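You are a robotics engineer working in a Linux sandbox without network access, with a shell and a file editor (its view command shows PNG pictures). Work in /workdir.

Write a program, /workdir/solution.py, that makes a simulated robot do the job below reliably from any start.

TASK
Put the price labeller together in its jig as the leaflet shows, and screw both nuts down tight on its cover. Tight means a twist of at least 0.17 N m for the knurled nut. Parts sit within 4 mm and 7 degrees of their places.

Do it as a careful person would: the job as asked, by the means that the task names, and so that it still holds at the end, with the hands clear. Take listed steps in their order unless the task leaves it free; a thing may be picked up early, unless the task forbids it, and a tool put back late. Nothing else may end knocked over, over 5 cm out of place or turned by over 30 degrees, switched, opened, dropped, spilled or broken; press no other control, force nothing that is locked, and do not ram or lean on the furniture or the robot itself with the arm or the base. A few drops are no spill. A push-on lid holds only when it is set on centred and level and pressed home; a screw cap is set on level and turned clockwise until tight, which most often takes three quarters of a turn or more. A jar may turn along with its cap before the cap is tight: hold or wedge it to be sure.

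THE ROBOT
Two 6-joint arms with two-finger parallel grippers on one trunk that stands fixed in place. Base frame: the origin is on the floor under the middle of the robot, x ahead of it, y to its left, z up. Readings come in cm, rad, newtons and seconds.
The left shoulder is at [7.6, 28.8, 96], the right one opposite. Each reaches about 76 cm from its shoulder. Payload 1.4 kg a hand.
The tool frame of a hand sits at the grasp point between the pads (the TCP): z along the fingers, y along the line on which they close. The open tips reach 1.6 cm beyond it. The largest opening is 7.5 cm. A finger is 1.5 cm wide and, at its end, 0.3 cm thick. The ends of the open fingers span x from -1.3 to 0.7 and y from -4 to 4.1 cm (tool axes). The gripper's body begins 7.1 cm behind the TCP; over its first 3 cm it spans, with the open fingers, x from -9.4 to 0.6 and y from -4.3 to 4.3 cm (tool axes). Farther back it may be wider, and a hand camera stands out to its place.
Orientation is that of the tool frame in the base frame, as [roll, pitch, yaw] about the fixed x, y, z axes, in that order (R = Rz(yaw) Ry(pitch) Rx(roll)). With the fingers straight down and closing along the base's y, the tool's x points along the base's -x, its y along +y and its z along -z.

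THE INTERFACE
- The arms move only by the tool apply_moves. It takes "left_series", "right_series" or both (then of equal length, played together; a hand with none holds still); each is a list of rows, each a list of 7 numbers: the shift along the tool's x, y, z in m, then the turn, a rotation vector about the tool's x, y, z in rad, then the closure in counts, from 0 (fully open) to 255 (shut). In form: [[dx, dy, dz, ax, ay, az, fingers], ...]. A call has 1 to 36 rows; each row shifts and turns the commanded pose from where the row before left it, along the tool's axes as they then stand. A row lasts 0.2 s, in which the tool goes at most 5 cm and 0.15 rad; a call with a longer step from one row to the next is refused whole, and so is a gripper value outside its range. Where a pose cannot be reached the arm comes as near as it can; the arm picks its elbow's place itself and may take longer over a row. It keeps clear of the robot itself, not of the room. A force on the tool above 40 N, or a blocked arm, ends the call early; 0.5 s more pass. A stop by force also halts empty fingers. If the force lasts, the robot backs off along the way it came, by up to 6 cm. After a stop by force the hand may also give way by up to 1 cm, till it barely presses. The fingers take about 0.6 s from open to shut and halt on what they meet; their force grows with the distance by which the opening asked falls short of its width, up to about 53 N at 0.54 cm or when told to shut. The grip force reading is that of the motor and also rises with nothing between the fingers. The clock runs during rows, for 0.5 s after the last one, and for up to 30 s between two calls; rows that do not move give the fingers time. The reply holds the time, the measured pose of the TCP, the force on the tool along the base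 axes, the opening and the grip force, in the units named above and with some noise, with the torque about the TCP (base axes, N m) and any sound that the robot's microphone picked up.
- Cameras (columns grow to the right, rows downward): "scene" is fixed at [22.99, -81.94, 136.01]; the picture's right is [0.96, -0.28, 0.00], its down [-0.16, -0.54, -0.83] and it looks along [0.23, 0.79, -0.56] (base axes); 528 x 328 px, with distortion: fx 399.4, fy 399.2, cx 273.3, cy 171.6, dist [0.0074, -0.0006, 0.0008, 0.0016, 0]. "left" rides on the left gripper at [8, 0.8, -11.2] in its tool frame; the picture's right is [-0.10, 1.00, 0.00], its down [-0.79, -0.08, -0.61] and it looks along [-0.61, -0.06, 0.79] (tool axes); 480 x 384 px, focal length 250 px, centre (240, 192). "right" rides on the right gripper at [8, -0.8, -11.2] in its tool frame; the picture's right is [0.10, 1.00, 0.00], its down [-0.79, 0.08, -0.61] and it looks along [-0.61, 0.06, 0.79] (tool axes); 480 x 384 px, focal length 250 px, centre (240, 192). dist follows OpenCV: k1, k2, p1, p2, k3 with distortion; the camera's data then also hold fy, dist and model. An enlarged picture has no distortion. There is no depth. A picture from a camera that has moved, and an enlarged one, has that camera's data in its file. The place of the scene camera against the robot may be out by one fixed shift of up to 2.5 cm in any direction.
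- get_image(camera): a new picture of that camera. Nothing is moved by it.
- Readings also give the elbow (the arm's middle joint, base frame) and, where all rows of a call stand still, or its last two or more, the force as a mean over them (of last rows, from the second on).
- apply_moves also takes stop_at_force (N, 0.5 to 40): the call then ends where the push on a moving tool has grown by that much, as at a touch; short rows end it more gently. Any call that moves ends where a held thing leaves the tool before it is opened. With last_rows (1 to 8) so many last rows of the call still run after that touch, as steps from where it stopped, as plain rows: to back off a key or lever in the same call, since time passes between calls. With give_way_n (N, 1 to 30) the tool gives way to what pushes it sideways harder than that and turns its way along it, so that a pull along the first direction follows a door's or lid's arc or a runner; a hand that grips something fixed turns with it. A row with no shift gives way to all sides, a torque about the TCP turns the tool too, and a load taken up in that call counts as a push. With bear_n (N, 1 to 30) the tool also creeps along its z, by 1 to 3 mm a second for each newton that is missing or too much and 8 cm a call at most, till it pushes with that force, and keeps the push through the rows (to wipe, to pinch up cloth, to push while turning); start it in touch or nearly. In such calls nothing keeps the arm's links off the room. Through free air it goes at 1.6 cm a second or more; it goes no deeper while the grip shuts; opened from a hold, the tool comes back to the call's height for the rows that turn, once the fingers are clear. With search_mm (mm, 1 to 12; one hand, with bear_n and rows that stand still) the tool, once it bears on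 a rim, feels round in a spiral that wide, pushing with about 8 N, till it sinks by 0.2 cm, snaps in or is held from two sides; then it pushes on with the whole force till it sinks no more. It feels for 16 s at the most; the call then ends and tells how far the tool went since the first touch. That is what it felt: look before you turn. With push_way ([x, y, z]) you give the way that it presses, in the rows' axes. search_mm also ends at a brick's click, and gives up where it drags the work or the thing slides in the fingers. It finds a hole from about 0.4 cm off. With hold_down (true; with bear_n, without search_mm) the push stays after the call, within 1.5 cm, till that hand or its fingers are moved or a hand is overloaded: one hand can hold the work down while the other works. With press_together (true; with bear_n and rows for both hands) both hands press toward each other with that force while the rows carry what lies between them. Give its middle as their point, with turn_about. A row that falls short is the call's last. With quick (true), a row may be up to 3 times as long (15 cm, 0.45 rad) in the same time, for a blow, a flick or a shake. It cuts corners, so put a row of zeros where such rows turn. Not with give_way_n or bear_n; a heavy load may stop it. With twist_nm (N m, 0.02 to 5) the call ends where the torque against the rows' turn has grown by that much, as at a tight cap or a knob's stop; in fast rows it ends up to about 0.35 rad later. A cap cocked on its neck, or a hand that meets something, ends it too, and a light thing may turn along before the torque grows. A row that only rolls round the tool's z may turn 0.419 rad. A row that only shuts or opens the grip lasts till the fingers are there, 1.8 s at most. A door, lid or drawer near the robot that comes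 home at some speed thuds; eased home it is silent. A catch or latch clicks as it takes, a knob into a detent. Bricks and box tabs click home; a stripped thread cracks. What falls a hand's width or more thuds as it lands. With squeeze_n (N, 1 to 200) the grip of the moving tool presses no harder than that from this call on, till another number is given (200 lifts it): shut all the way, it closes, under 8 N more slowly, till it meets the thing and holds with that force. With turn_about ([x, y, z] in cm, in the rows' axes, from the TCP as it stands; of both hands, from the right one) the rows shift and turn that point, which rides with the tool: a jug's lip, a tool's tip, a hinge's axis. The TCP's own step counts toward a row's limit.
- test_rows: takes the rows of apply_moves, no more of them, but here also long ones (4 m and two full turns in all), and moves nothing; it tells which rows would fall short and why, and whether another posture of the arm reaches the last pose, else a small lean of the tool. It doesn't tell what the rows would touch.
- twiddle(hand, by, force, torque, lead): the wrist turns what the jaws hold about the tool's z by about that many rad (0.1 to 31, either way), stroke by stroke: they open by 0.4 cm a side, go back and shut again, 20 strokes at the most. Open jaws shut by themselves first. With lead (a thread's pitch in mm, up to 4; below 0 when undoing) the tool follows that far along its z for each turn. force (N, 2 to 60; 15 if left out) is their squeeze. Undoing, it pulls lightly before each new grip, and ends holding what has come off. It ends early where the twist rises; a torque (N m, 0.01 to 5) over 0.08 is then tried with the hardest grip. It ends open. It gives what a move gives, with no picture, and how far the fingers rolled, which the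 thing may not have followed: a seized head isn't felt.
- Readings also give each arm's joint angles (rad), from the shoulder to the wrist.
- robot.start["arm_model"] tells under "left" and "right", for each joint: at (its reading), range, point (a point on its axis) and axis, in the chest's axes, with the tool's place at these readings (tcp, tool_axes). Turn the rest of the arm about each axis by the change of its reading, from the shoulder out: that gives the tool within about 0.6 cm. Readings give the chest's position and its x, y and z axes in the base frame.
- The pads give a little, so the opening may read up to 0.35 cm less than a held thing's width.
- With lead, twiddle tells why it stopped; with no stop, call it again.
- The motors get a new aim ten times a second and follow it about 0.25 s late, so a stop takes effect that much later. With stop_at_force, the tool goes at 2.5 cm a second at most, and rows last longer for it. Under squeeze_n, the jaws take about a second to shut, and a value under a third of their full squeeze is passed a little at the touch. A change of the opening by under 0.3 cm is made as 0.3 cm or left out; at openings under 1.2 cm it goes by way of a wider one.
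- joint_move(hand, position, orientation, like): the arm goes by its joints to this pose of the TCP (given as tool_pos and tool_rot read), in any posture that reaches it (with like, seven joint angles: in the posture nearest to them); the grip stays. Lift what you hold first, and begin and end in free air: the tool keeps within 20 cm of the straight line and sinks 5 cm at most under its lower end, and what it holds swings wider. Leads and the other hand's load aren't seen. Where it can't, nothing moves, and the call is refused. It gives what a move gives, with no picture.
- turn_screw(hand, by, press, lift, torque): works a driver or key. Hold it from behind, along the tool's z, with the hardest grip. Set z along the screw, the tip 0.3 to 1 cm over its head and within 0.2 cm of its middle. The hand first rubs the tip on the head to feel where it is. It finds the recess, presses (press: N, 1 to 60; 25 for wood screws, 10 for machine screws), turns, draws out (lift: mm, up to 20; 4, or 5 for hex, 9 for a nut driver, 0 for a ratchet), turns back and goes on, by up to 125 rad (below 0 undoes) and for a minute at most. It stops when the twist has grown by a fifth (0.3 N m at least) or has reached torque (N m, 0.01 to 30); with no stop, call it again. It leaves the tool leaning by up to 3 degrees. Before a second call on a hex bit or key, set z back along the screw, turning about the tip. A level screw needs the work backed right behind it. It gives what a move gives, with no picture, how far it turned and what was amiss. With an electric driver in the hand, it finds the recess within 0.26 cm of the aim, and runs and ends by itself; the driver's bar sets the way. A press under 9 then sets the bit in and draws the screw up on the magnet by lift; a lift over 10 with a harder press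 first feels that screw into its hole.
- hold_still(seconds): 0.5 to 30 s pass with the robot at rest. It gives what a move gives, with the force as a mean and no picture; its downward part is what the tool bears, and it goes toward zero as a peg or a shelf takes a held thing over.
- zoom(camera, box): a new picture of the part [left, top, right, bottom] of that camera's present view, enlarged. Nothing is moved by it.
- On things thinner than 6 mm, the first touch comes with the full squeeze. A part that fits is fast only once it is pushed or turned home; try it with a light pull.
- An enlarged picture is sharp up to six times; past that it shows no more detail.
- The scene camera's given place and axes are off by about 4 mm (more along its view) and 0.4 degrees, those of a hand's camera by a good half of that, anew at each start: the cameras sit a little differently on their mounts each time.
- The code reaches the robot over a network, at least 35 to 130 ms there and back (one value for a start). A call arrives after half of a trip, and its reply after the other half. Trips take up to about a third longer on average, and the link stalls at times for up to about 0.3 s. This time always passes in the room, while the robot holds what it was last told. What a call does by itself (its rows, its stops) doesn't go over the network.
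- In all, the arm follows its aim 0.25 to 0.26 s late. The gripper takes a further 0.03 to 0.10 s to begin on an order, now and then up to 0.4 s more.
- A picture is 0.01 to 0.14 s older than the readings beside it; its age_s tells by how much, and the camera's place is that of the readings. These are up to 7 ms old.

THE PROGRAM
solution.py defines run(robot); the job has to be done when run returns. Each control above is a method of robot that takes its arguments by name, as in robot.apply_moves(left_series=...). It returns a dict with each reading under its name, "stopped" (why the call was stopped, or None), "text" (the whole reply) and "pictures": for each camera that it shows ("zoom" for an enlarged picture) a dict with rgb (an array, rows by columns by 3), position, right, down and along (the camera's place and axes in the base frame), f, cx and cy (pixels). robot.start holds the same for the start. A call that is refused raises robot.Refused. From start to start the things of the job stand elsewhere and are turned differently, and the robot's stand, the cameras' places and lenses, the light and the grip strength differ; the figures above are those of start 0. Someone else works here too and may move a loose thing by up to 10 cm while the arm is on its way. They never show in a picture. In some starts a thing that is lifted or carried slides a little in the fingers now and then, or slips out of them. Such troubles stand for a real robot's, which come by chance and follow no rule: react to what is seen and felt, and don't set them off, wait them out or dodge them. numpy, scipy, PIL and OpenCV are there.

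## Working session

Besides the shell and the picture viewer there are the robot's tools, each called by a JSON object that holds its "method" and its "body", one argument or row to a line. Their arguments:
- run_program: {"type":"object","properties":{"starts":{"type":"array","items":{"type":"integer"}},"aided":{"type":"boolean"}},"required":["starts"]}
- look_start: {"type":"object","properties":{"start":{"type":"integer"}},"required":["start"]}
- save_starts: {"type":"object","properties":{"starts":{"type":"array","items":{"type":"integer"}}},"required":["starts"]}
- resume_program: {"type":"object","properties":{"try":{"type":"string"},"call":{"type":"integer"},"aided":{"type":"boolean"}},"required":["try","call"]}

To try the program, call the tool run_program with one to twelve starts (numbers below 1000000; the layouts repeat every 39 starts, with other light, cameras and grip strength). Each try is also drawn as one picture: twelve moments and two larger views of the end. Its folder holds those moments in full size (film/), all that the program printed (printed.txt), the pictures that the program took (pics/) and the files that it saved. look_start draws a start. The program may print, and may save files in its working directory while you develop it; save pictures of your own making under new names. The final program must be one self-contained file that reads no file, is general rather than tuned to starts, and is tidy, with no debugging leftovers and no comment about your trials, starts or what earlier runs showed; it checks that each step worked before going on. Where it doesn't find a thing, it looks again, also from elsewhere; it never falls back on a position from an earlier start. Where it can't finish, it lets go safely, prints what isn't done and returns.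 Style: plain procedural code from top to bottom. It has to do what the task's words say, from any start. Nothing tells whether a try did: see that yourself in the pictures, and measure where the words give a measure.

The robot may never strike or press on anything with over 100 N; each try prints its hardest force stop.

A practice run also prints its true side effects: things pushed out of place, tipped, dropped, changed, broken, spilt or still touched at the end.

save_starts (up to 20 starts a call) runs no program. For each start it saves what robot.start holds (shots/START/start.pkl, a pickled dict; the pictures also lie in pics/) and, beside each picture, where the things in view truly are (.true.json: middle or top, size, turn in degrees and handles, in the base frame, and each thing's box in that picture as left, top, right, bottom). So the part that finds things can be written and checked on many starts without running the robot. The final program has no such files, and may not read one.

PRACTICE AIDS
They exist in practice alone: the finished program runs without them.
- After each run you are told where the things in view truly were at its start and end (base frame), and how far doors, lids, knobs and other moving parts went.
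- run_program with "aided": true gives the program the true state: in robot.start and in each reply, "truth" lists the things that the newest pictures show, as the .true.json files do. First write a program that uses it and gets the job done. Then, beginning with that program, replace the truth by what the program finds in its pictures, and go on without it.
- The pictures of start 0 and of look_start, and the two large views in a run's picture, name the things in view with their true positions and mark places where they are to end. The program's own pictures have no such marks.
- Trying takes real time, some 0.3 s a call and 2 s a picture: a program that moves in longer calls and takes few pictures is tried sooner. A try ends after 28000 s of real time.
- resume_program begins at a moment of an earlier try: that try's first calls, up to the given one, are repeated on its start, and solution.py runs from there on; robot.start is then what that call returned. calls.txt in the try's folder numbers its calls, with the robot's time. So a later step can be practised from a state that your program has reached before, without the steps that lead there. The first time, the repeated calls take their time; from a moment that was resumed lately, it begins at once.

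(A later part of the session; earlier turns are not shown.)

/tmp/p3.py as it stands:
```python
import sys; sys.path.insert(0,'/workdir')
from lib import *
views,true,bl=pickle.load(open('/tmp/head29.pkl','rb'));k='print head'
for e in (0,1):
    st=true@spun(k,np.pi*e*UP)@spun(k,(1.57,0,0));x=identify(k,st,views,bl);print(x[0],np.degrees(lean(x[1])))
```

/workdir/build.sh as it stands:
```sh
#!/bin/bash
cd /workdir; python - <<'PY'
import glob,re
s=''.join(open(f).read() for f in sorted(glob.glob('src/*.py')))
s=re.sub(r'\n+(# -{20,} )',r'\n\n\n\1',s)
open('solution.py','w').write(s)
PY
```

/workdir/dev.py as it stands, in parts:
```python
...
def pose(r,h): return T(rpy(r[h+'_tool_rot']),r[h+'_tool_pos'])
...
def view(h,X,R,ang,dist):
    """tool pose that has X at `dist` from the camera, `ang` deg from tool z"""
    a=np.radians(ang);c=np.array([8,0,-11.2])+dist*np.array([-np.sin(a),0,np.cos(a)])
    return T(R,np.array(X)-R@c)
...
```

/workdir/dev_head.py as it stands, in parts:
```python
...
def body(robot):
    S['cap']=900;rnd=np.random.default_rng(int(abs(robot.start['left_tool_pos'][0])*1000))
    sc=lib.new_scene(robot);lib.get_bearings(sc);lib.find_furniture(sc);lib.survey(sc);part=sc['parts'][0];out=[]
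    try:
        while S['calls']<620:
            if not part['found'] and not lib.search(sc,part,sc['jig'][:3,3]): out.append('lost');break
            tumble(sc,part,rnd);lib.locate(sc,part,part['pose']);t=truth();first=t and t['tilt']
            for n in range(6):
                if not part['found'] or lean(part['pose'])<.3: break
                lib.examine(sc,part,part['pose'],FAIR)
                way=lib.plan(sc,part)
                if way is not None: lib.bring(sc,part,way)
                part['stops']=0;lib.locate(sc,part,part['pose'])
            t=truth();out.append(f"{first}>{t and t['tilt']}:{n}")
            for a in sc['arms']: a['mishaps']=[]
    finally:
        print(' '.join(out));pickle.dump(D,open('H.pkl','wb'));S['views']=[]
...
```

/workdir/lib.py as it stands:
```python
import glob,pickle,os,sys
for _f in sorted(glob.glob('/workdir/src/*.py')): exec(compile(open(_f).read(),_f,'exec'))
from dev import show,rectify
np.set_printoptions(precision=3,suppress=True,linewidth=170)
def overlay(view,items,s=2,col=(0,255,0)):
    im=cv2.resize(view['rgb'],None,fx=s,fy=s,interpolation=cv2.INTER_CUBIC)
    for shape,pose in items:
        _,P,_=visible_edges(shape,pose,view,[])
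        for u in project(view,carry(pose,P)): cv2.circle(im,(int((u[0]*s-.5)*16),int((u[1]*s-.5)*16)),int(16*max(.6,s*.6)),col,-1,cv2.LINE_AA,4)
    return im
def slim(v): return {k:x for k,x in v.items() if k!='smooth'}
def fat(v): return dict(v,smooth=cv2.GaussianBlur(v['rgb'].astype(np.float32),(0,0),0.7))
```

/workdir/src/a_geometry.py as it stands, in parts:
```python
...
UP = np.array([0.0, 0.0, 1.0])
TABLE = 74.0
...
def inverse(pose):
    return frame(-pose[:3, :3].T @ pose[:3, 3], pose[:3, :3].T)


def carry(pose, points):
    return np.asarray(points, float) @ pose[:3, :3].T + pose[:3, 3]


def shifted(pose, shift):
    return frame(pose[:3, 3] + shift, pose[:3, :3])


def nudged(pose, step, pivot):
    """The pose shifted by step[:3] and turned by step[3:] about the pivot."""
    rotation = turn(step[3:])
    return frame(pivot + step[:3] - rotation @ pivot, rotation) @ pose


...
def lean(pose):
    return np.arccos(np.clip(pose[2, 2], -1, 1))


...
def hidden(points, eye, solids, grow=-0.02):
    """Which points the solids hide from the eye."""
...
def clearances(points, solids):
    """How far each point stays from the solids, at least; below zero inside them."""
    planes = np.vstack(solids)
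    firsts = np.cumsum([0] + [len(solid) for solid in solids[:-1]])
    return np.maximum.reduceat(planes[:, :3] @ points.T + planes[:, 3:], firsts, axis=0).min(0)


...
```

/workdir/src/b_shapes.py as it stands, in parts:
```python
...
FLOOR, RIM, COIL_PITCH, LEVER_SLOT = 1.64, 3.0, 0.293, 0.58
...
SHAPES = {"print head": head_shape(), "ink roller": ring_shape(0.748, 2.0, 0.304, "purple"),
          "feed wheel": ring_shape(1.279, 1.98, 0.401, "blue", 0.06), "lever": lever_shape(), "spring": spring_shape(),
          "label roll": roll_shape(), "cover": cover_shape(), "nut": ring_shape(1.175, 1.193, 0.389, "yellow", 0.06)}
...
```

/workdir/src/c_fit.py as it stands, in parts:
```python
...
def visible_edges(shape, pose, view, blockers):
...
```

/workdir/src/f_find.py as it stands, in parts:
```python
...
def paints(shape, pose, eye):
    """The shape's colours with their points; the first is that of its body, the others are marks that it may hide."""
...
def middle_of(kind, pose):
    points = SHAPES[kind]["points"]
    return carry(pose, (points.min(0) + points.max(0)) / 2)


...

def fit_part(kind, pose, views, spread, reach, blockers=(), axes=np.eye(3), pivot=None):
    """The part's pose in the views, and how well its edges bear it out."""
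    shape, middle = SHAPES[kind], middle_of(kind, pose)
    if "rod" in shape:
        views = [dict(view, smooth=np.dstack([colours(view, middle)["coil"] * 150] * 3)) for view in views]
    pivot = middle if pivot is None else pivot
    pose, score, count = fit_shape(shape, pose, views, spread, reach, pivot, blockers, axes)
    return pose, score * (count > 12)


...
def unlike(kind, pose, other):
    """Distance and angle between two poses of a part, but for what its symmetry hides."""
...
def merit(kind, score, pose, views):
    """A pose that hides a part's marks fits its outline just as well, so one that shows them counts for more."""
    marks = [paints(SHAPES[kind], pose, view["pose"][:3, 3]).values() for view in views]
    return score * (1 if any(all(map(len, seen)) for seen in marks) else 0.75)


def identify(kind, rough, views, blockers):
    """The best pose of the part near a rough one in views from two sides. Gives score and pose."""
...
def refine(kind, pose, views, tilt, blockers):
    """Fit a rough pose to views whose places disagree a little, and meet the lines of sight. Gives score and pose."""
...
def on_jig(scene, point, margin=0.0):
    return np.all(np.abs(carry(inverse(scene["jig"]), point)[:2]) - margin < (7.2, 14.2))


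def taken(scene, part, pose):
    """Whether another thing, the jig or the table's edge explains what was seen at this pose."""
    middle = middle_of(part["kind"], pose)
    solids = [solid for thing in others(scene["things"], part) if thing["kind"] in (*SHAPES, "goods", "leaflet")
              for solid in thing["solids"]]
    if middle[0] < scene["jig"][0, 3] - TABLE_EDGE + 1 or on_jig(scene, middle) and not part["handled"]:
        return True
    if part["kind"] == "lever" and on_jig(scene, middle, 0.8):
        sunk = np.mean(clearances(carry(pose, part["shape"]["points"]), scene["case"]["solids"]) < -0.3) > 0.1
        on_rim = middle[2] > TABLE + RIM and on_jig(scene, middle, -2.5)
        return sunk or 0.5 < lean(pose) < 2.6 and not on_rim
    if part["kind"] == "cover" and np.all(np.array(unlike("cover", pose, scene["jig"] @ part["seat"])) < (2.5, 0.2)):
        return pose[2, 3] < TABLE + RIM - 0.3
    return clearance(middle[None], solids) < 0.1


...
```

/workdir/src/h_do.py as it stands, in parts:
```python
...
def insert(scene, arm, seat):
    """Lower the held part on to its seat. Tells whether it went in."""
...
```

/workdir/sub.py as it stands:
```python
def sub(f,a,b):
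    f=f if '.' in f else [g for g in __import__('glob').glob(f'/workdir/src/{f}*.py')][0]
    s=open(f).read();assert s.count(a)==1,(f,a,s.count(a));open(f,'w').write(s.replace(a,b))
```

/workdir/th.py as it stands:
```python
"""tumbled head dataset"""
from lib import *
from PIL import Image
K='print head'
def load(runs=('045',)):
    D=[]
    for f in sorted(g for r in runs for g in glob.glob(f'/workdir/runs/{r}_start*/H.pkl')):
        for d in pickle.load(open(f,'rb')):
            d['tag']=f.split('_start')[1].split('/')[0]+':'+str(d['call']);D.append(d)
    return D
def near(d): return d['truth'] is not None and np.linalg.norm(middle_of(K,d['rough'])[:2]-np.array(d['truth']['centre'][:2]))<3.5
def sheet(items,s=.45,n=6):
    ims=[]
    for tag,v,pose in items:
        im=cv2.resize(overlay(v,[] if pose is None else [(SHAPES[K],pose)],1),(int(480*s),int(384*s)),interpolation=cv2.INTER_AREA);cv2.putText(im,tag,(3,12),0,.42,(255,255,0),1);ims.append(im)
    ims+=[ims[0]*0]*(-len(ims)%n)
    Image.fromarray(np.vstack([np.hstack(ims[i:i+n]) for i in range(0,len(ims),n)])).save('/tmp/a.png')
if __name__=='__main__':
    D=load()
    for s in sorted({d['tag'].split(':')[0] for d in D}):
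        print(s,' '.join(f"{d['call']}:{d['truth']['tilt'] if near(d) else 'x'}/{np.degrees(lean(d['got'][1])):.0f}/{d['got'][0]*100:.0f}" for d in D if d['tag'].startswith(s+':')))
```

```bash
cd /workdir; python - <<'EOF'
from sub import sub
sub('f_find','''def merit(kind, score, pose, views):
    """A pose that hides a part's marks fits its outline just as well, so one that shows them counts for more."""
    marks = [paints(SHAPES[kind], pose, view["pose"][:3, 3]).values() for view in views]
    return score * (1 if any(all(map(len, seen)) for seen in marks) else 0.75)


''','''def likeliest_head(fits, views, tilt, blockers):
    """The print head's block fits the same outline four ways; the way that also explains knob and label is right."""
    def evidence(fit):
        return (fit[0] - 0.45) * sum(len(visible_edges(SHAPES["print head"], fit[1], view, [])[0]) for view in views)

    block = max(fits, key=lambda fit: fit[0])[1]
    alike = [block @ nudged(np.eye(4), np.r_[0, 0, 0, np.pi * axis], 0.8 * UP) for axis in np.eye(3)]
    return max(fits + [refine("print head", pose, views, tilt, blockers) for pose in alike], key=evidence)


''')
sub('f_find','''    best = max([refine(kind, pose, views, tilt, blockers) for pose in starts], key=lambda fit: merit(kind, *fit, views))
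''','''    fits = [refine(kind, pose, views, tilt, blockers) for pose in starts]
    best = likeliest_head(fits, views, tilt, blockers) if kind == "print head" else max(fits, key=lambda fit: fit[0])
''')
sub('f_find','''    """The shape's colours with their points; the first is that of its body, the others are marks that it may hide."""
    own_eye, found = carry(inverse(pose), eye), {}
    for name, points in shape["paint"].items():
        if found and "rod" not in shape:
            points = points[~hidden(points, own_eye, shape["solids"])]
''','''    """The shape's colours with their points: that of its body, then marks that it may hide or turn from the light."""
    own_eye, found = carry(inverse(pose), eye), {}
    for name, points in shape["paint"].items():
        if found and "rod" not in shape:
            shaded = name == "pale" and pose[2, 2] < 0.5
            points = points[~(hidden(points, own_eye, shape["solids"]) | shaded)]
''')
EOF
cat > th_eval.py <<'EOF'
from th import *
from multiprocessing import Pool
D=[d for d in load() if len(d['views'])==2]
LAB={r[0]:r for r in pickle.load(open('/workdir/head_labels.pkl','rb'))}
D=[d for i,d in enumerate(D) if d['tag'] in LAB or i%2==0]
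def full(d):
    views=[fat(v) for v in d['views']]
    for v in views:
        rgb=v['rgb'];vv,u=np.mgrid[4:rgb.shape[0]:8,4:rgb.shape[1]:8];rays=np.c_[(np.c_[u.ravel(),vv.ravel()]-v['centre'])/v['f'],np.ones(u.size)]
        v['free']=cv2.resize((~hidden(carry(v['pose'],25*rays),v['pose'][:3,3],v['blockers'],grow=.25)).reshape(u.shape).astype(np.float32),rgb.shape[1::-1])
    return views
def one(i):
    d=D[i];return identify(K,d['rough'],full(d),d['blockers'])
def report(R):
    for lo,hi in ((0,30),(60,100),(120,180)):
        out={'right':[], 'low':[], 'wrong':[]}
        for d,(s,p) in zip(D,R):
            l=LAB.get(d['tag'])
            if l and lo<=l[1]<=hi:
                ok=np.all(np.array(unlike(K,p,l[3]))<(.5,.3))
                out['low' if s<.6 else 'right' if ok else 'wrong'].append(f"{d['tag']}/{s:.2f}"+('' if ok else '!'))
        print(lo,len(out['right']),'low',out['low'],'wrong',out['wrong'])
    print('false',sum(d['tag'] not in LAB for d in D),[f"{d['tag']}/{s:.2f}" for d,(s,p) in zip(D,R) if d['tag'] not in LAB and s>=.57])
if __name__=='__main__':
    print('before');report([d['got'] for d in D])
    with Pool(2) as P: R=P.map(one,range(len(D)),4)
    pickle.dump(R,open('/tmp/R.pkl','wb'));print('now');report(R)
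EOF
time OMP_NUM_THREADS=1 OPENBLAS_NUM_THREADS=1 python th_eval.py
```

```text
before
0 37 low ['12:253/0.19!', '21:183/0.59', '21:288/0.21!', '29:183/0.40!', '29:346/0.23!', '29:371/0.26!', '3:182/0.34!', '3:257/0.39!', '3:584/0.38!', '9:179/0.23!'] wrong ['9:610/0.65!']
60 27 low ['12:312/0.47!', '12:415/0.59', '21:239/0.50', '21:249/0.55', '21:384/0.15!', '21:390/0.00', '21:488/0.00', '21:635/0.00', '21:745/0.32!', '21:871/0.00', '24:186/0.34!', '24:192/0.25!', '24:306/0.00!', '24:354/0.40!', '24:426/0.30!', '24:556/0.15!', '24:674/0.06!', '24:790/0.04!', '24:794/0.49!', '29:461/0.29!', '29:467/0.19!', '29:477/0.54!', '29:801/0.55!', '29:859/0.53', '3:388/0.39!', '3:511/0.48!', '3:609/0.41!', '9:388/0.60!', '9:457/0.27!', '9:568/0.35!', '9:634/0.14!', '9:724/0.46!'] wrong ['12:308/0.73!', '12:411/0.67!', '12:460/0.73!', '12:464/0.72!', '12:509/0.79!', '12:513/0.71!', '12:558/0.74!', '12:609/0.73!', '29:811/0.69!', '29:815/0.68!', '3:364/0.71!', '3:368/0.71!', '3:394/0.75!', '3:398/0.73!', '3:615/0.74!', '3:619/0.70!', '9:335/0.77!', '9:339/0.76!', '9:384/0.74!', '9:409/0.74!', '9:413/0.73!', '9:432/0.63!']
120 25 low ['3:308/0.40!', '9:203/0.32!'] wrong ['12:440/0.86!', '12:488/0.77!', '12:583/0.89!', '21:213/0.69!', '29:835/0.80!', '3:314/0.89!', '3:318/0.66!', '3:643/0.94!', '9:213/0.76!']
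false 76 ['21:492/0.60', '21:865/0.59', '29:553/0.59', '9:760/0.57']
now
0 37 low ['12:253/0.24!', '21:183/0.59', '21:288/0.23!', '29:183/0.45!', '29:346/0.22!', '29:371/0.32!', '3:182/0.34!', '3:584/0.44!', '9:179/0.43!'] wrong ['3:257/0.71!', '9:610/0.83!']
60 71 low ['21:384/0.31!', '24:186/0.33!', '24:354/0.45!', '24:426/0.48!', '24:790/0.45!', '24:794/0.43!', '29:461/0.40!', '29:859/0.53', '3:511/0.56!', '3:668/0.60'] wrong []
120 25 low ['3:308/0.40!', '9:203/0.38!'] wrong ['12:440/0.86!', '12:533/0.71!', '29:283/0.82!', '29:839/0.71!', '3:318/0.66!', '3:419/0.74!', '3:643/0.94!', '9:310/0.81!', '9:359/0.94!']
false 76 ['21:492/0.68', '21:865/0.62', '21:891/0.60', '29:553/0.66', '29:625/0.61', '29:683/0.60', '9:760/0.57']
real	5m7.315s
user	10m7.593s
sys	0m1.476s
```

```bash
cd /workdir; cat > /tmp/p4.py <<'EOF'
import sys; sys.path.insert(0,'/workdir')
from th_eval import *
R=pickle.load(open('/tmp/R.pkl','rb'));X={d['tag']:(d,r) for d,r in zip(D,R)}
items=[]
for t in '3:257 9:610 21:492 29:553 29:625 21:865 12:440 3:643 24:186 24:354 24:790 29:859'.split():
    d,r=X[t]
    items+=[(t+f" {r[0]:.2f}",fat(v),r[1]) for v in d['views'][:2]]
    if t in LAB: print(t,np.round(unlike(K,r[1],LAB[t][3]),2),'lean',np.degrees([lean(r[1]),lean(LAB[t][3])]).round(),'low',[round(carry(p,SHAPES[K]['points'])[:,2].min(),2) for p in (r[1],LAB[t][3])],d['truth']['centre'],middle_of(K,d['rough']))
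sheet(items,.48,6)
EOF
python /tmp/p4.py
```

```text
3:257 [0.46 3.09] lean [177.   1.] low [np.float64(73.77), np.float64(74.25)] [30.9, 4.1, 75.1] [30.507  4.345 78.781]
9:610 [0.68 3.12] lean [178.   0.] low [np.float64(73.5), np.float64(74.21)] [37.1, 6.4, 75.1] [35.908  5.717 78.377]
12:440 [0.   3.14] lean [163. 163.] low [np.float64(74.36), np.float64(74.84)] [38.6, -26.5, 75.8] [ 38.15  -27.109  76.214]
3:643 [0.04 3.14] lean [164. 164.] low [np.float64(74.44), np.float64(74.96)] [40.1, -31.7, 75.8] [ 39.353 -32.237  75.767]
24:186 [6.3 1.8] lean [108.  90.] low [np.float64(79.44), np.float64(74.13)] [34.9, -6.0, 75.2] [34.085 -8.298 80.952]
24:354 [4.82 0.42] lean [86. 89.] low [np.float64(75.51), np.float64(74.19)] [34.9, -6.0, 75.2] [37.984 -4.677 77.138]
24:790 [3.28 0.28] lean [106.  90.] low [np.float64(77.09), np.float64(74.12)] [34.9, -6.0, 75.2] [34.265 -7.877 79.076]
29:859 [0.   0.01] lean [89. 89.] low [np.float64(75.11), np.float64(75.12)] [41.6, 36.5, 76.6] [42.673 37.441 76.841]
```

View /tmp/a.png

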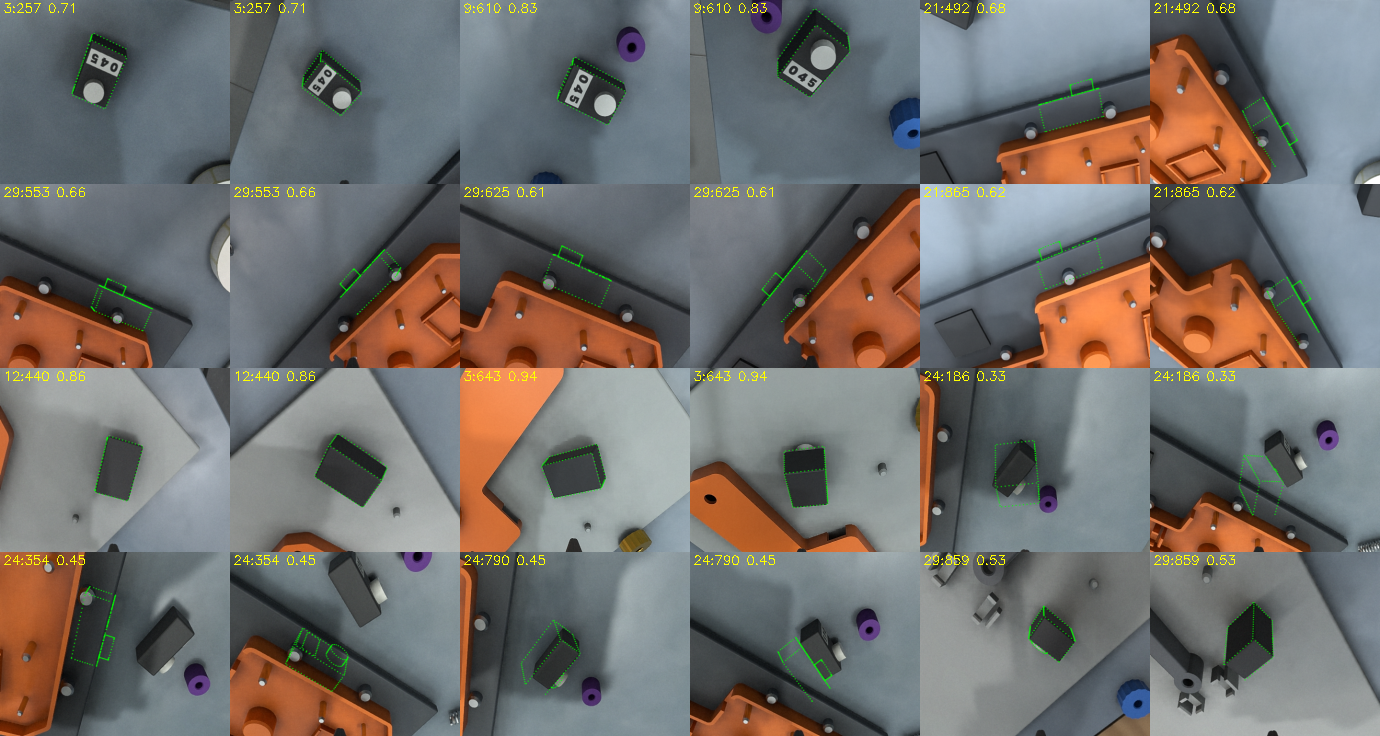

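```bash
cd /workdir; python - <<'EOF'
from sub import sub
sub('f_find','''    """The print head's block fits the same outline four ways; the way that also explains knob and label is right."""
    def evidence(fit):
        return (fit[0] - 0.45) * sum(len(visible_edges(SHAPES["print head"], fit[1], view, [])[0]) for view in views)

    block = max(fits, key=lambda fit: fit[0])[1]
    alike = [block @ nudged(np.eye(4), np.r_[0, 0, 0, np.pi * axis], 0.8 * UP) for axis in np.eye(3)]
    return max(fits + [refine("print head", pose, views, tilt, blockers) for pose in alike], key=evidence)
''','''    """The print head's block fits its outline four ways. The right one also explains the edges of knob and label,
    and has no knob below what it lies on."""
    def evidence(fit):
        edges = sum(len(visible_edges(SHAPES["print head"], fit[1], view, [])[0]) for view in views)
        depth = carry(fit[1], SHAPES["print head"]["points"])[:, 2] - carry(fit[1], 0.8 * UP)[2]
        return (fit[0] - 0.45) * (edges + 60 * depth.min() * (fit[1][2, 2] < -0.8))

    for _ in range(2):
        block = max(fits, key=lambda fit: fit[0])[1]
        alike = [block @ nudged(np.eye(4), np.r_[0, 0, 0, np.pi * axis], 0.8 * UP) for axis in np.eye(3)]
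        fits = fits + [refine("print head", pose, views, tilt, blockers) for pose in alike]
    return max(fits, key=evidence)
''')
EOF
cat > /tmp/p5.py <<'EOF'
import sys; sys.path.insert(0,'/workdir')
from th_eval import *
R=pickle.load(open('/tmp/R.pkl','rb'));SC={}
for d,(s,p) in zip(D,R):
    st=d['tag'].split(':')[0]
    if st not in SC: SC[st]=pickle.load(open(f'/workdir/runs/045_start{st}/scene_0.pkl','rb'))
    sc=SC[st]
    if d['tag'] not in LAB and s>.52:
        c=clearances(carry(p,SHAPES[K]['points']),sc['case']['solids'])
        print(d['tag'],round(s,2),on_jig(sc,middle_of(K,p)),on_jig(sc,middle_of(K,p),.8),np.mean(c<-.3).round(2),np.mean(c<0).round(2),carry(inverse(sc['jig']),middle_of(K,p)))
seat=sc['jig']@sc['parts'][0]['seat']
for dz in (0,-.2,-.4):
    c=clearances(carry(shifted(seat,np.array([.1,.1,dz])),SHAPES[K]['points']),sc['case']['solids']);print(dz,np.mean(c<-.3),c.min())
for d in D[:40:8]:
    p=LAB[d['tag']][3] if d['tag'] in LAB else None
    if p is not None: print(np.degrees(lean(p)).round(),sum(len(visible_edges(SHAPES[K],p,fat(v),[])[0]) for v in d['views']))
EOF
python /tmp/p5.py
```

```text
21:492 0.68 False True 0.0 0.0 [-7.791  4.775  5.179]
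21:733 0.53 True True 0.21 0.44 [ 5.212 -6.692  1.526]
21:865 0.62 False True 0.0 0.0 [-7.371  1.857  4.814]
21:891 0.6 True True 0.17 0.53 [ 5.585 -2.165  1.018]
24:809 0.53 True True 0.0 0.09 [ 1.391 12.646  2.494]
29:553 0.66 False True 0.0 0.0 [-7.826  6.616  4.638]
29:625 0.61 True True 0.0 0.0 [-7.182  2.85   3.879]
29:683 0.6 True True 0.11 0.28 [-5.652  4.816  1.933]
29:735 0.53 True True 0.0 0.06 [-5.943  5.857  2.534]
9:760 0.57 True True 0.14 0.48 [-5.987 12.15   1.436]
0 0.0 0.010000000000005116
-0.2 0.0 -0.18999999999999773
-0.4 0.0 -0.04999999999999716
1.0 370
163.0 219
1.0 365
164.0 203
89.0 308
```

```bash
cd /workdir; grep -n -A8 "^def clearances" src/a_geometry.py; python - <<'EOF'
from sub import sub
sub('f_find','''        edges = sum(len(visible_edges(SHAPES["print head"], fit[1], view, [])[0]) for view in views)
        depth = carry(fit[1], SHAPES["print head"]["points"])[:, 2] - carry(fit[1], 0.8 * UP)[2]
        return (fit[0] - 0.45) * (edges + 60 * depth.min() * (fit[1][2, 2] < -0.8))
''','''        score, pose = fit
        edges = sum(len(visible_edges(SHAPES["print head"], pose, view, [])[0]) for view in views)
        buried = pose[2, 2] < -0.8 and pose[2, 0] < 0.1
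        return (score - 0.45 - 0.15 * buried) * edges
''')
sub('f_find','''def taken(scene, part, pose):''','''def is_phantom(scene, kind, pose):
    """The jig's dark edges can pass for the lever or the print head, but at a pose in which these could not rest."""
    middle, points = middle_of(kind, pose), carry(pose, SHAPES[kind]["points"])
    gaps = clearances(points, scene["case"]["solids"])
    if kind == "lever":
        unheld = 0.5 < lean(pose) < 2.6 and not (middle[2] > TABLE + RIM and on_jig(scene, middle, -2.5))
    else:
        unheld = gaps.min() > 0.6 and points[:, 2].min() > TABLE + 2
    return unheld or np.mean(gaps < -0.3) > 0.1


def taken(scene, part, pose):''')
sub('f_find','''    if part["kind"] == "lever" and on_jig(scene, middle, 0.8):
        sunk = np.mean(clearances(carry(pose, part["shape"]["points"]), scene["case"]["solids"]) < -0.3) > 0.1
        on_rim = middle[2] > TABLE + RIM and on_jig(scene, middle, -2.5)
        return sunk or 0.5 < lean(pose) < 2.6 and not on_rim
''','''    if part["kind"] == "lever" and on_jig(scene, middle, 0.8):
        return is_phantom(scene, "lever", pose)
    if part["kind"] == "print head" and on_jig(scene, middle, 2) and is_phantom(scene, "print head", pose):
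        return True
''')
sub('/workdir/th_eval.py','''if d['tag'] not in LAB and s>=.57])''','''if d['tag'] not in LAB and s>=.57 and not ph(d,p)]);print('true called phantom',[d['tag'] for d,(s,p) in zip(D,R) if d['tag'] in LAB and ph(d,LAB[d['tag']][3])])''')
sub('/workdir/th_eval.py','''def report(R):''','''SC={}
def ph(d,p):
    st=d['tag'].split(':')[0]
    if st not in SC: SC[st]=pickle.load(open(f'/workdir/runs/045_start{st}/scene_0.pkl','rb'))
    return on_jig(SC[st],middle_of(K,p),2) and is_phantom(SC[st],K,p)
def report(R):''')
sub('/workdir/th_eval.py',"print('before');report([d['got'] for d in D])","pass")
EOF
time OMP_NUM_THREADS=1 OPENBLAS_NUM_THREADS=1 python th_eval.py; OMP_NUM_THREADS=1 python /tmp/p3.py
```

```text
202:def clearances(points, solids):
203-    """How far each point stays from the solids, at least; below zero inside them."""
204-    planes = np.vstack(solids)
205-    firsts = np.cumsum([0] + [len(solid) for solid in solids[:-1]])
206-    return np.maximum.reduceat(planes[:, :3] @ points.T + planes[:, 3:], firsts, axis=0).min(0)
207-
208-
209-def clearance(points, solids):
210-    return clearances(points, solids).min() if len(points) and len(solids) else np.inf
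now
0 41 low ['12:253/0.24!', '21:183/0.59', '21:288/0.28!', '29:346/0.47!', '29:371/0.34!', '3:182/0.34!', '9:179/0.43!'] wrong []
60 71 low ['21:384/0.31!', '24:186/0.33!', '24:354/0.45!', '24:426/0.48!', '24:790/0.45!', '24:794/0.43!', '29:461/0.40!', '29:859/0.53', '3:511/0.56!', '3:668/0.60'] wrong []
120 24 low ['3:308/0.40!', '9:203/0.38!'] wrong ['12:436/0.89!', '12:533/0.71!', '12:537/0.68!', '12:583/0.89!', '21:213/0.70!', '29:839/0.71!', '3:318/0.66!', '9:213/0.76!', '9:310/0.81!', '9:314/0.86!']
false 76 []
true called phantom []
0.8551319648093841 0.5757639717691699
0.8551319648093841 0.5754606588151554
real	6m58.419s
user	13m47.165s
sys	0m1.389s
```

```bash
cd /workdir; cat > /tmp/p5.py <<'EOF'
import sys; sys.path.insert(0,'/workdir')
from th_eval import *
R=pickle.load(open('/tmp/R.pkl','rb'))
for d,(s,p) in zip(D,R):
    l=LAB.get(d['tag'])
    if l and l[1]>120 and s>.6 and not np.all(np.array(unlike(K,p,l[3]))<(.5,.3)): print(d['tag'],l[1],'got',p[2,:3].round(2),'label',l[3][2,:3].round(2))
EOF
python /tmp/p5.py; sed -i "s/S\['cap'\]=900/S['cap']=800/; s/S\['calls'\]<620/S['calls']<560/; s/                lib.examine(sc,part,part\['pose'\],FAIR)//; s/default_rng(int(/default_rng(7+int(/" dev_head.py; cp dev_head.py solution.py
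```

```text
12:436 164 got [ 0.25 -0.02 -0.97] label [-0.25  0.02 -0.97]
12:533 164 got [ 0.23  0.04 -0.97] label [-0.23 -0.04 -0.97]
12:537 164 got [ 0.23 -0.02 -0.97] label [-0.19  0.03 -0.98]
12:583 164 got [ 0.27 -0.02 -0.96] label [-0.26  0.03 -0.97]
21:213 164 got [ 0.31 -0.02 -0.95] label [-0.31  0.02 -0.95]
29:839 164 got [ 0.28 -0.01 -0.96] label [-0.26  0.02 -0.97]
3:318 133 got [ 0.01  0.76 -0.65] label [-0.01 -0.76 -0.65]
9:213 164 got [ 0.27 -0.01 -0.96] label [-0.27  0.01 -0.96]
9:310 164 got [ 0.28  0.02 -0.96] label [-0.29 -0.02 -0.96]
9:314 164 got [ 0.25  0.02 -0.97] label [-0.25 -0.02 -0.97]
```

{"method": "run_program", "body": {
  "starts": [29,21,24,9,12,26],
  "aided": true
}}

```text
start 29: the program ran to its end; ended at 1245 s after 598 calls; force stops 0; side effects: none; picture: runs/046_start29/film.png
truly, at the start (base frame, cm): label roll middle [37.4, 15.6, 75.1], turned 169.0 degrees; feed wheel middle [40.4, 42.1, 75.4], turned 1.0 degrees; ink roller middle [50.5, 17.8, 75.0], turned 130.0 degrees; print head middle [45.4, 27.2, 75.9], turned -59.0 degrees; return spring middle [34.7, -0.1, 74.6], turned 66.0 degrees; squeeze lever middle [36.3, 31.9, 75.8], turned 178.0 degrees; labeller cover middle [47.0, -30.6, 76.1], turned 6.0 degrees; knurled nut middle [39.9, -41.6, 74.6], turned -24.0 degrees; knurled nut middle [40.5, -18.8, 75.4], turned -53.0 degrees; cover board middle [46.7, -27.3, 74.8], turned -84.0 degrees; labeller case middle [51.2, 1.1, 77.3], turned -90.0 degrees; labeller jig middle [51.0, 1.0, 75.2], turned -90.0 degrees; labeller parts board middle [48.5, 31.0, 75.2], turned -90.0 degrees
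truly, at the end (base frame, cm): label roll middle [37.4, 15.6, 75.1], turned 169.0 degrees; feed wheel middle [40.5, 42.1, 75.4], turned 1.0 degrees; ink roller middle [50.5, 17.8, 75.0], turned 130.0 degrees; print head middle [36.7, 7.2, 75.1], turned -41.0 degrees; return spring middle [34.3, -0.3, 74.6], turned 64.0 degrees; squeeze lever middle [36.3, 31.9, 75.8], turned 178.0 degrees; labeller cover middle [47.0, -30.6, 76.1], turned 6.0 degrees; knurled nut middle [39.9, -41.6, 74.6], turned -24.0 degrees; knurled nut middle [40.7, -18.9, 75.4], turned -54.0 degrees; labeller case middle [51.2, 1.1, 77.3], turned -90.0 degrees; labeller jig middle [51.0, 1.0, 75.2], turned -90.0 degrees; labeller parts board middle [48.5, 31.0, 75.2], turned -90.0 degrees; cover board middle [46.7, -27.3, 74.8], turned -84.0 degrees; labeller leaflet middle [77.8, 0.9, 87.3], turned -86.0 degrees; cistern block box middle [61.0, -48.5, 78.1], turned -86.0 degrees
truly, parts that move: yellow display tray left inner wall turns from 90 (shut) to 0 (open) degrees: 0 at the start, 0 to 0 on the way, 0 at the end; yellow display tray left outer wall turns from 90 (shut) to 0 (open) degrees: 0 at the start, 0 to 0 on the way, 0 at the end; yellow display tray left back ear turns from 90 (shut) to 0 (open) degrees: 0 at the start, 0 to 0 on the way, 0 at the end; yellow display tray left wall top turns from 90 (shut) to 0 (open) degrees: 0 at the start, 0 to 0 on the way, 0 at the end; yellow display tray left front ear turns from 90 (shut) to 0 (open) degrees: 0 at the start, 0 to 0 on the way, 0 at the end
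0>0:0 0>0:0 133>0:2 0>0:0 90>0:2 0>0:0 0>0:0 0>0:0 90>0:1 90>0:1 90>0:2
VERDICT head 159!! roller 79!! wheel 366!! lever 373!! spring 189!! roll 200!! cover 321!! nut 132!! nut 108!! 598

start 21: the program ran to its end; ended at 1190 s after 568 calls; force stops 0; side effects: none; picture: runs/046_start21/film.png
truly, at the start (base frame, cm): label roll middle [42.7, 4.5, 75.6], turned -54.0 degrees; feed wheel middle [60.8, 18.9, 75.8], turned -118.0 degrees; ink roller middle [38.5, -8.6, 75.0], turned 105.0 degrees; print head middle [54.7, 14.2, 75.9], turned 132.0 degrees; return spring middle [33.5, 18.6, 74.6], turned 71.0 degrees; squeeze lever middle [33.9, 0.2, 75.0], turned -108.0 degrees; labeller cover middle [53.1, -48.6, 76.1], turned 2.0 degrees; knurled nut middle [36.1, -26.9, 74.6], turned -113.0 degrees; knurled nut middle [36.5, -16.8, 74.6], turned -155.0 degrees; labeller jig middle [56.0, -14.0, 75.2], turned -90.0 degrees; labeller case middle [56.2, -13.9, 77.3], turned -90.0 degrees; labeller parts board middle [53.5, 16.0, 75.2], turned -90.0 degrees; cover board middle [53.1, -45.3, 74.8], turned -88.0 degrees
truly, at the end (base frame, cm): label roll middle [42.6, 4.3, 75.6], turned -55.0 degrees; feed wheel middle [60.8, 18.9, 75.8], turned -118.0 degrees; ink roller middle [38.5, -8.6, 75.0], turned 105.0 degrees; print head middle [55.0, 20.8, 75.9], turned -111.0 degrees; squeeze lever middle [33.9, 0.2, 75.0], turned -108.0 degrees; labeller cover middle [53.1, -48.7, 76.1], turned 2.0 degrees; knurled nut middle [36.1, -26.9, 74.6], turned -113.0 degrees; knurled nut middle [36.5, -16.8, 74.6], turned -155.0 degrees; labeller parts board middle [53.5, 16.0, 75.2], turned -90.0 degrees; small toilet cleaner bottle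 middle [71.6, 40.1, 82.9], turned 78.0 degrees; small bathroom cleaner bottle middle [79.4, 40.2, 82.9], turned -84.0 degrees; ticket board middle [61.0, 52.0, 75.0], turned -90.0 degrees; labeller case middle [56.2, -13.9, 77.3], turned -90.0 degrees; delivery tray middle [75.5, 49.0, 75.1], turned -90.0 degrees; labeller jig middle [56.0, -14.0, 75.2], turned -90.0 degrees; bathroom cleaner ticket middle [58.6, 56.8, 77.1], turned -90.0 degrees
truly, parts that move: yellow display tray left inner wall turns from 90 (shut) to 0 (open) degrees: 0 at the start, 0 to 0 on the way, 0 at the end; yellow display tray left back ear turns from 90 (shut) to 0 (open) degrees: 0 at the start, 0 to 0 on the way, 0 at the end; yellow display tray left wall top turns from 90 (shut) to 0 (open) degrees: 0 at the start, 0 to 0 on the way, 0 at the end; yellow display tray left outer wall turns from 90 (shut) to 0 (open) degrees: 0 at the start, 0 to 0 on the way, 0 at the end; yellow display tray left front ear turns from 90 (shut) to 0 (open) degrees: 0 at the start, 0 to 0 on the way, 0 at the end
90>0:1 90>0:1 0>0:0 0>0:0 164>0:2 0>0:0 0>0:0 0>0:0 0>0:0 0>0:0 0>0:0 90>0:1 0>0:0
VERDICT head 271!! roller 155!! wheel 285!! lever 265!! spring 451!! roll 224!! cover 350!! nut 132!! nut 132!! 568

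start 24: the program ran to its end; ended at 1282 s after 593 calls; force stops 0; side effects: none; picture: runs/046_start24/film.png
truly, at the start (base frame, cm): label roll middle [40.5, 32.6, 75.6], turned 30.0 degrees; ink roller middle [31.9, -4.3, 75.0], turned -168.0 degrees; print head middle [42.9, 19.2, 75.9], turned -108.0 degrees; return spring middle [37.8, 8.0, 74.6], turned 144.0 degrees; squeeze lever middle [24.4, 22.1, 75.0], turned 104.0 degrees; labeller cover middle [36.8, -38.5, 76.1], turned 180.0 degrees; knurled nut middle [57.6, -20.4, 74.6], turned 145.0 degrees; knurled nut middle [51.3, -38.8, 75.4], turned 0.0 degrees; cover board middle [42.1, -37.2, 74.8], turned -91.0 degrees; labeller jig middle [46.0, -9.0, 75.2], turned -90.0 degrees; labeller parts board middle [43.5, 21.0, 75.2], turned -90.0 degrees; labeller case middle [46.2, -8.9, 77.3], turned -90.0 degrees; labeller leaflet middle [72.4, -13.8, 87.3], turned -94.0 degrees
truly, at the end (base frame, cm): label roll middle [40.5, 32.6, 75.6], turned 30.0 degrees; feed wheel middle [72.3, 20.4, 75.0], turned -152.0 degrees; print head middle [46.0, 26.7, 75.9], turned 2.0 degrees; return spring middle [39.2, 9.2, 74.6], turned 138.0 degrees; squeeze lever middle [24.4, 22.1, 75.0], turned 104.0 degrees; labeller cover middle [36.8, -38.5, 76.1], turned 180.0 degrees; knurled nut middle [57.6, -20.4, 74.6], turned 145.0 degrees; knurled nut middle [51.3, -38.8, 75.4], turned 0.0 degrees; labeller parts board middle [43.5, 21.0, 75.2], turned -90.0 degrees; small toilet cleaner bottle middle [61.6, 45.1, 82.9], turned 78.0 degrees; bleach ticket middle [48.6, 52.2, 77.1], turned -90.0 degrees; cover board middle [42.1, -37.2, 74.8], turned -91.0 degrees; small bathroom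 cleaner bottle middle [69.4, 45.2, 82.9], turned -84.0 degrees; small floor cleaner bottle middle [61.6, 54.0, 82.9], turned -100.0 degrees; ticket board middle [51.0, 57.0, 75.0], turned -90.0 degrees; labeller case middle [46.2, -9.0, 77.3], turned -90.0 degrees
truly, parts that move: yellow display tray left inner wall turns from 90 (shut) to 0 (open) degrees: 0 at the start, 0 to 0 on the way, 0 at the end; yellow display tray left wall top turns from 90 (shut) to 0 (open) degrees: 0 at the start, 0 to 0 on the way, 0 at the end; yellow display tray left outer wall turns from 90 (shut) to 0 (open) degrees: 0 at the start, 0 to 0 on the way, 0 at the end; yellow display tray left back ear turns from 90 (shut) to 0 (open) degrees: 0 at the start, 0 to 0 on the way, 0 at the end; yellow display tray left front ear turns from 90 (shut) to 0 (open) degrees: 0 at the start, 0 to 0 on the way, 0 at the end
90>0:1 90>0:2 0>0:0 90>0:1 0>0:0 90>0:1 164>0:2 90>0:1 164>0:2
VERDICT head 281!! roller 124!! wheel 377!! lever 402!! spring 253!! roll 406!! cover 310!! nut 132!! nut 108!! 593

start 9: the program ran to its end; ended at 1201 s after 568 calls; force stops 0; side effects: none; picture: runs/046_start9/film.png
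truly, at the start (base frame, cm): label roll middle [56.7, 16.7, 75.9], turned -81.0 degrees; feed wheel middle [44.1, 2.5, 75.0], turned -150.0 degrees; ink roller middle [34.5, 8.9, 75.0], turned -148.0 degrees; print head middle [55.3, 25.6, 75.9], turned 105.0 degrees; return spring middle [42.5, 16.5, 75.4], turned -174.0 degrees; squeeze lever middle [42.1, 34.2, 75.8], turned 10.0 degrees; labeller cover middle [50.6, -35.2, 76.1], turned -6.0 degrees; knurled nut middle [37.7, -8.4, 74.6], turned 140.0 degrees; knurled nut middle [52.6, -22.5, 75.4], turned -115.0 degrees; labeller parts board middle [53.5, 26.0, 75.2], turned -90.0 degrees; labeller case middle [56.2, -3.9, 77.3], turned -90.0 degrees; labeller jig middle [56.0, -4.0, 75.2], turned -90.0 degrees; cover board middle [51.0, -31.9, 74.8], turned -96.0 degrees
truly, at the end (base frame, cm): label roll middle [56.7, 16.7, 75.9], turned -81.0 degrees; feed wheel middle [43.9, 2.0, 75.0], turned -153.0 degrees; ink roller middle [34.5, 8.9, 75.0], turned -148.0 degrees; print head middle [45.3, 9.8, 75.1], turned 37.0 degrees; return spring middle [42.5, 16.5, 75.4], turned -174.0 degrees; squeeze lever middle [42.1, 34.2, 75.8], turned 10.0 degrees; labeller cover middle [50.6, -35.2, 76.1], turned -6.0 degrees; knurled nut middle [37.4, -8.4, 74.6], turned 141.0 degrees; knurled nut middle [52.6, -22.5, 75.4], turned -115.0 degrees; labeller case middle [56.2, -3.9, 77.3], turned -90.0 degrees; labeller jig middle [56.0, -4.0, 75.2], turned -90.0 degrees; labeller parts board middle [53.5, 26.0, 75.2], turned -90.0 degrees; labeller leaflet middle [81.1, 0.7, 87.3], turned -93.0 degrees; cover board middle [51.0, -31.9, 74.8], turned -96.0 degrees
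truly, parts that move: yellow display tray left inner wall turns from 90 (shut) to 0 (open) degrees: 0 at the start, 0 to 0 on the way, 0 at the end; yellow display tray left outer wall turns from 90 (shut) to 0 (open) degrees: 0 at the start, 0 to 0 on the way, 0 at the end; yellow display tray left back ear turns from 90 (shut) to 0 (open) degrees: 0 at the start, 0 to 0 on the way, 0 at the end; yellow display tray left wall top turns from 90 (shut) to 0 (open) degrees: 0 at the start, 0 to 0 on the way, 0 at the end; yellow display tray left front ear turns from 90 (shut) to 0 (open) degrees: 0 at the start, 0 to 0 on the way, 0 at the end
90>0:1 164>0:2 0>0:0 90>0:1 0>0:0 90>0:1 164>0:2 0>0:0 0>0:0 0>0:0
VERDICT head 136!! roller 193!! wheel 97!! lever 441!! spring 301!! roll 190!! cover 319!! nut 132!! nut 108!! 568

start 12: the program ran to its end; ended at 1743 s after 801 calls; force stops 0; side effects: none; picture: runs/046_start12/film.png
truly, at the start (base frame, cm): label roll middle [39.6, 12.3, 75.1], turned -166.0 degrees; feed wheel middle [56.1, 43.8, 75.0], turned 175.0 degrees; ink roller middle [69.8, 32.0, 75.0], turned 3.0 degrees; print head middle [48.7, 33.0, 75.9], turned -178.0 degrees; return spring middle [36.0, 38.8, 75.4], turned 24.0 degrees; squeeze lever middle [41.5, 32.1, 75.8], turned -96.0 degrees; labeller cover middle [54.4, -33.0, 76.1], turned 24.0 degrees; knurled nut middle [54.1, -16.2, 74.6], turned -102.0 degrees; knurled nut middle [39.8, -3.2, 74.6], turned -171.0 degrees; labeller parts board middle [49.3, 28.0, 75.2], turned -95.0 degrees; labeller jig middle [56.0, 1.0, 75.2], turned -90.0 degrees; labeller case middle [56.2, 1.1, 77.3], turned -90.0 degrees; cover board middle [49.6, -31.3, 74.8],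 turned -82.0 degrees
truly, at the end (base frame, cm): label roll middle [39.6, 12.3, 75.1], turned -166.0 degrees; feed wheel middle [56.1, 43.8, 75.0], turned 175.0 degrees; ink roller middle [69.8, 32.0, 75.0], turned 3.0 degrees; print head middle [44.7, 27.7, 76.6], turned -11.0 degrees; return spring middle [36.0, 38.8, 75.4], turned 24.0 degrees; squeeze lever middle [41.5, 32.1, 75.8], turned -96.0 degrees; labeller cover middle [54.4, -33.0, 76.1], turned 24.0 degrees; knurled nut middle [54.1, -16.2, 74.6], turned -102.0 degrees; knurled nut middle [39.8, -3.2, 74.6], turned -171.0 degrees; cover board middle [49.6, -31.3, 74.8], turned -82.0 degrees; labeller parts board middle [49.3, 28.0, 75.2], turned -95.0 degrees; bleach ticket middle [58.6, 62.2, 77.1], turned -90.0 degrees
truly, parts that move: yellow display tray left inner wall turns from 90 (shut) to 0 (open) degrees: 0 at the start, 0 to 0 on the way, 0 at the end; yellow display tray left wall top turns from 90 (shut) to 0 (open) degrees: 0 at the start, 0 to 0 on the way, 0 at the end; yellow display tray left front ear turns from 90 (shut) to 0 (open) degrees: 0 at the start, 0 to 0 on the way, 0 at the end; yellow display tray left outer wall turns from 90 (shut) to 0 (open) degrees: 0 at the start, 0 to 0 on the way, 0 at the end
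164>0:2 125>125:0
Traceback (most recent call last):
  File "/workdir/harness.py", line 103, in go
    try: body(Proxy(robot))
         ~~~~^^^^^^^^^^^^^^
  File "solution.py", line 27, in body
    if not part['found'] and not lib.search(sc,part,sc['jig'][:3,3]): out.append('lost');break
                                 ~~~~~~~~~~^^^^^^^^^^^^^^^^^^^^^^^^^
  File "/workdir/harness.py", line 40, in g
    x=f(*a,**k);after(x,b,*a,**k);return x
  File "/workdir/src/f_find.py", line 561, in search
    scan(scene, middle, [part["kind"]], aside)
    ~~~~^^^^^^^^^^^^^^^^^^^^^^^^^^^^^^^^^^^^^^
  File "/workdir/src/f_find.py", line 435, in scan
    if pose is None or swing(arm, pose):
                       ~~~~~^^^^^^^^^^^
  File "/workdir/src/d_arm.py", line 280, in swing
    return play(arm, paced(arm, best[1], 4.0 if arm["load"] is None else 2.5))
  File "/workdir/src/d_arm.py", line 153, in play
    reply = arm["robot"].apply_moves(**{arm["name"] + "_series": rows[:36]}, **options)
  File "/workdir/harness.py", line 29, in call
    if S['calls']>S.get('cap',1100): raise RuntimeError('call cap')
                                     ^^^^^^^^^^^^^^^^^^^^^^^^^^^^^^
RuntimeError: call cap

VERDICT head 228!! roller 272!! wheel 376!! lever 374!! spring 484!! roll 205!! cover 342!! nut 132!! nut 132!! 801

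start 26: the program ran to its end; ended at 1152 s after 560 calls; force stops 0; side effects: none; picture: runs/046_start26/film.png
truly, at the start (base frame, cm): label roll middle [69.2, 21.4, 75.9], turned 170.0 degrees; feed wheel middle [43.1, 14.1, 75.8], turned -33.0 degrees; ink roller middle [44.3, -14.4, 75.0], turned -179.0 degrees; print head middle [53.0, 25.9, 75.9], turned 77.0 degrees; return spring middle [34.6, 22.0, 74.6], turned -16.0 degrees; squeeze lever middle [38.8, 1.2, 75.0], turned 41.0 degrees; labeller cover middle [47.4, -41.9, 76.1], turned 166.0 degrees; knurled nut middle [40.8, -23.0, 74.6], turned -127.0 degrees; knurled nut middle [39.9, -15.2, 74.6], turned -27.0 degrees; labeller jig middle [56.0, -9.0, 75.2], turned -90.0 degrees; labeller case middle [56.2, -8.9, 77.3], turned -90.0 degrees; bleach ticket middle [58.6, 52.2, 77.1], turned -90.0 degrees; labeller parts board middle [53.8, 24.2, 75.2], turned -88.0 degrees; bathroom cleaner ticket middle [58.6, 61.8, 77.1], turned -90.0 degrees; toilet cleaner ticket middle [63.4, 52.2, 77.1], turned -90.0 degrees; ticket board middle [61.0, 57.0, 75.0], turned -90.0 degrees
truly, at the end (base frame, cm): label roll middle [69.2, 21.4, 75.8], turned 170.0 degrees; feed wheel middle [41.8, 12.6, 75.2], turned -9.0 degrees; ink roller middle [44.3, -14.4, 75.0], turned -179.0 degrees; print head middle [36.6, 9.9, 75.1], turned -126.0 degrees; return spring middle [34.6, 22.0, 74.6], turned -16.0 degrees; squeeze lever middle [38.8, 1.1, 75.0], turned 40.0 degrees; labeller cover middle [47.4, -41.9, 76.1], turned 166.0 degrees; knurled nut middle [40.8, -23.0, 74.6], turned -127.0 degrees; knurled nut middle [39.9, -15.2, 74.6], turned -27.0 degrees; labeller parts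 board middle [53.8, 24.2, 75.2], turned -88.0 degrees; labeller case middle [56.2, -8.9, 77.3], turned -90.0 degrees; labeller jig middle [56.0, -9.0, 75.2], turned -90.0 degrees; cover board middle [53.5, -39.0, 74.8], turned -90.0 degrees
truly, parts that move: yellow display tray left inner wall turns from 90 (shut) to 0 (open) degrees: 0 at the start, 0 to 0 on the way, 0 at the end; yellow display tray left wall top turns from 90 (shut) to 0 (open) degrees: 0 at the start, 0 to 0 on the way, 0 at the end; yellow display tray left front ear turns from 90 (shut) to 0 (open) degrees: 0 at the start, 0 to 0 on the way, 0 at the end; yellow display tray left outer wall turns from 90 (shut) to 0 (open) degrees: 0 at the start, 0 to 0 on the way, 0 at the end
0>0:0 90>0:1 90>0:2 0>0:0 0>0:0 0>0:0 0>0:0 142>0:2 0>0:0 164>0:2 0>0:0
VERDICT head 237!! roller 174!! wheel 200!! lever 202!! spring 432!! roll 309!! cover 342!! nut 132!! nut 132!! 560
```

```bash
cd /workdir; ./build.sh; cat > /tmp/p4.py <<'EOF'
import sys; sys.path.insert(0,'/workdir')
from th import *
D=[d for d in load(('046',))]
for s in sorted({d['tag'].split(':')[0] for d in D}):
    print(s,' '.join(f"{d['truth']['tilt']}/{np.degrees(lean(d['got'][1])):.0f}/{d['got'][0]*100:.0f}" for d in D if d['tag'].startswith(s+':') and near(d)))
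items=[]
for d in [d for d in D if d['tag'].startswith('12:') and near(d) and d['truth']['tilt']==125][:6]:
    items+=[(d['tag']+f" {d['got'][0]:.2f}",fat(v),d['got'][1]) for v in d['views'][:2]]
sheet(items,.48,6)
EOF
python /tmp/p4.py
```

```text
12 0/1/80 164/164/87 90/90/72 0/1/76 125/131/33 125/84/39 125/130/38 125/168/41 125/130/54
21 0/0/84 90/90/73 0/1/87 90/90/71 0/2/69 0/90/46 0/1/80 0/0/89 164/163/90 90/90/76 0/1/87 0/92/31 0/1/89 0/0/87 0/1/87 0/15/44 0/1/86 0/1/85 0/109/28 0/0/89 90/98/40 90/89/74 0/1/85 0/83/33 0/3/75
24 0/1/84 90/89/81 0/1/83 90/90/69 90/92/69 0/1/91 0/1/84 90/86/47 90/88/83 0/1/87 0/18/37 0/1/85 90/91/79 0/1/89 164/90/24 164/162/86 90/90/71 0/1/81 90/129/34 90/90/72 0/1/86 164/163/86 90/90/68 0/1/88
26 0/1/85 0/2/75 90/101/45 90/90/79 0/0/80 90/89/62 90/90/65 0/1/77 0/2/72 0/87/30 0/1/87 0/1/90 142/140/72 90/90/72 0/3/72 0/102/40 0/1/81 164/102/45 164/163/80 90/91/71 0/1/87 0/19/49 0/1/86
29 0/1/87 0/2/90 0/1/88 133/129/80 90/89/75 0/2/86 0/0/88 90/100/27 90/91/82 90/90/81 0/1/92 0/83/40 0/1/88 0/92/43 0/1/88 0/80/32 0/1/78 90/90/79 0/1/90 90/89/74 0/1/88 90/91/72 90/88/74 0/1/86
9 0/0/87 90/91/84 0/1/91 164/163/75 90/91/77 0/0/96 0/162/40 0/0/92 90/90/30 90/90/70 0/0/92 0/1/89 90/81/38 90/89/80 0/1/89 164/162/81 90/90/62 0/1/85 0/147/42 0/1/91 0/0/92 0/0/85
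```

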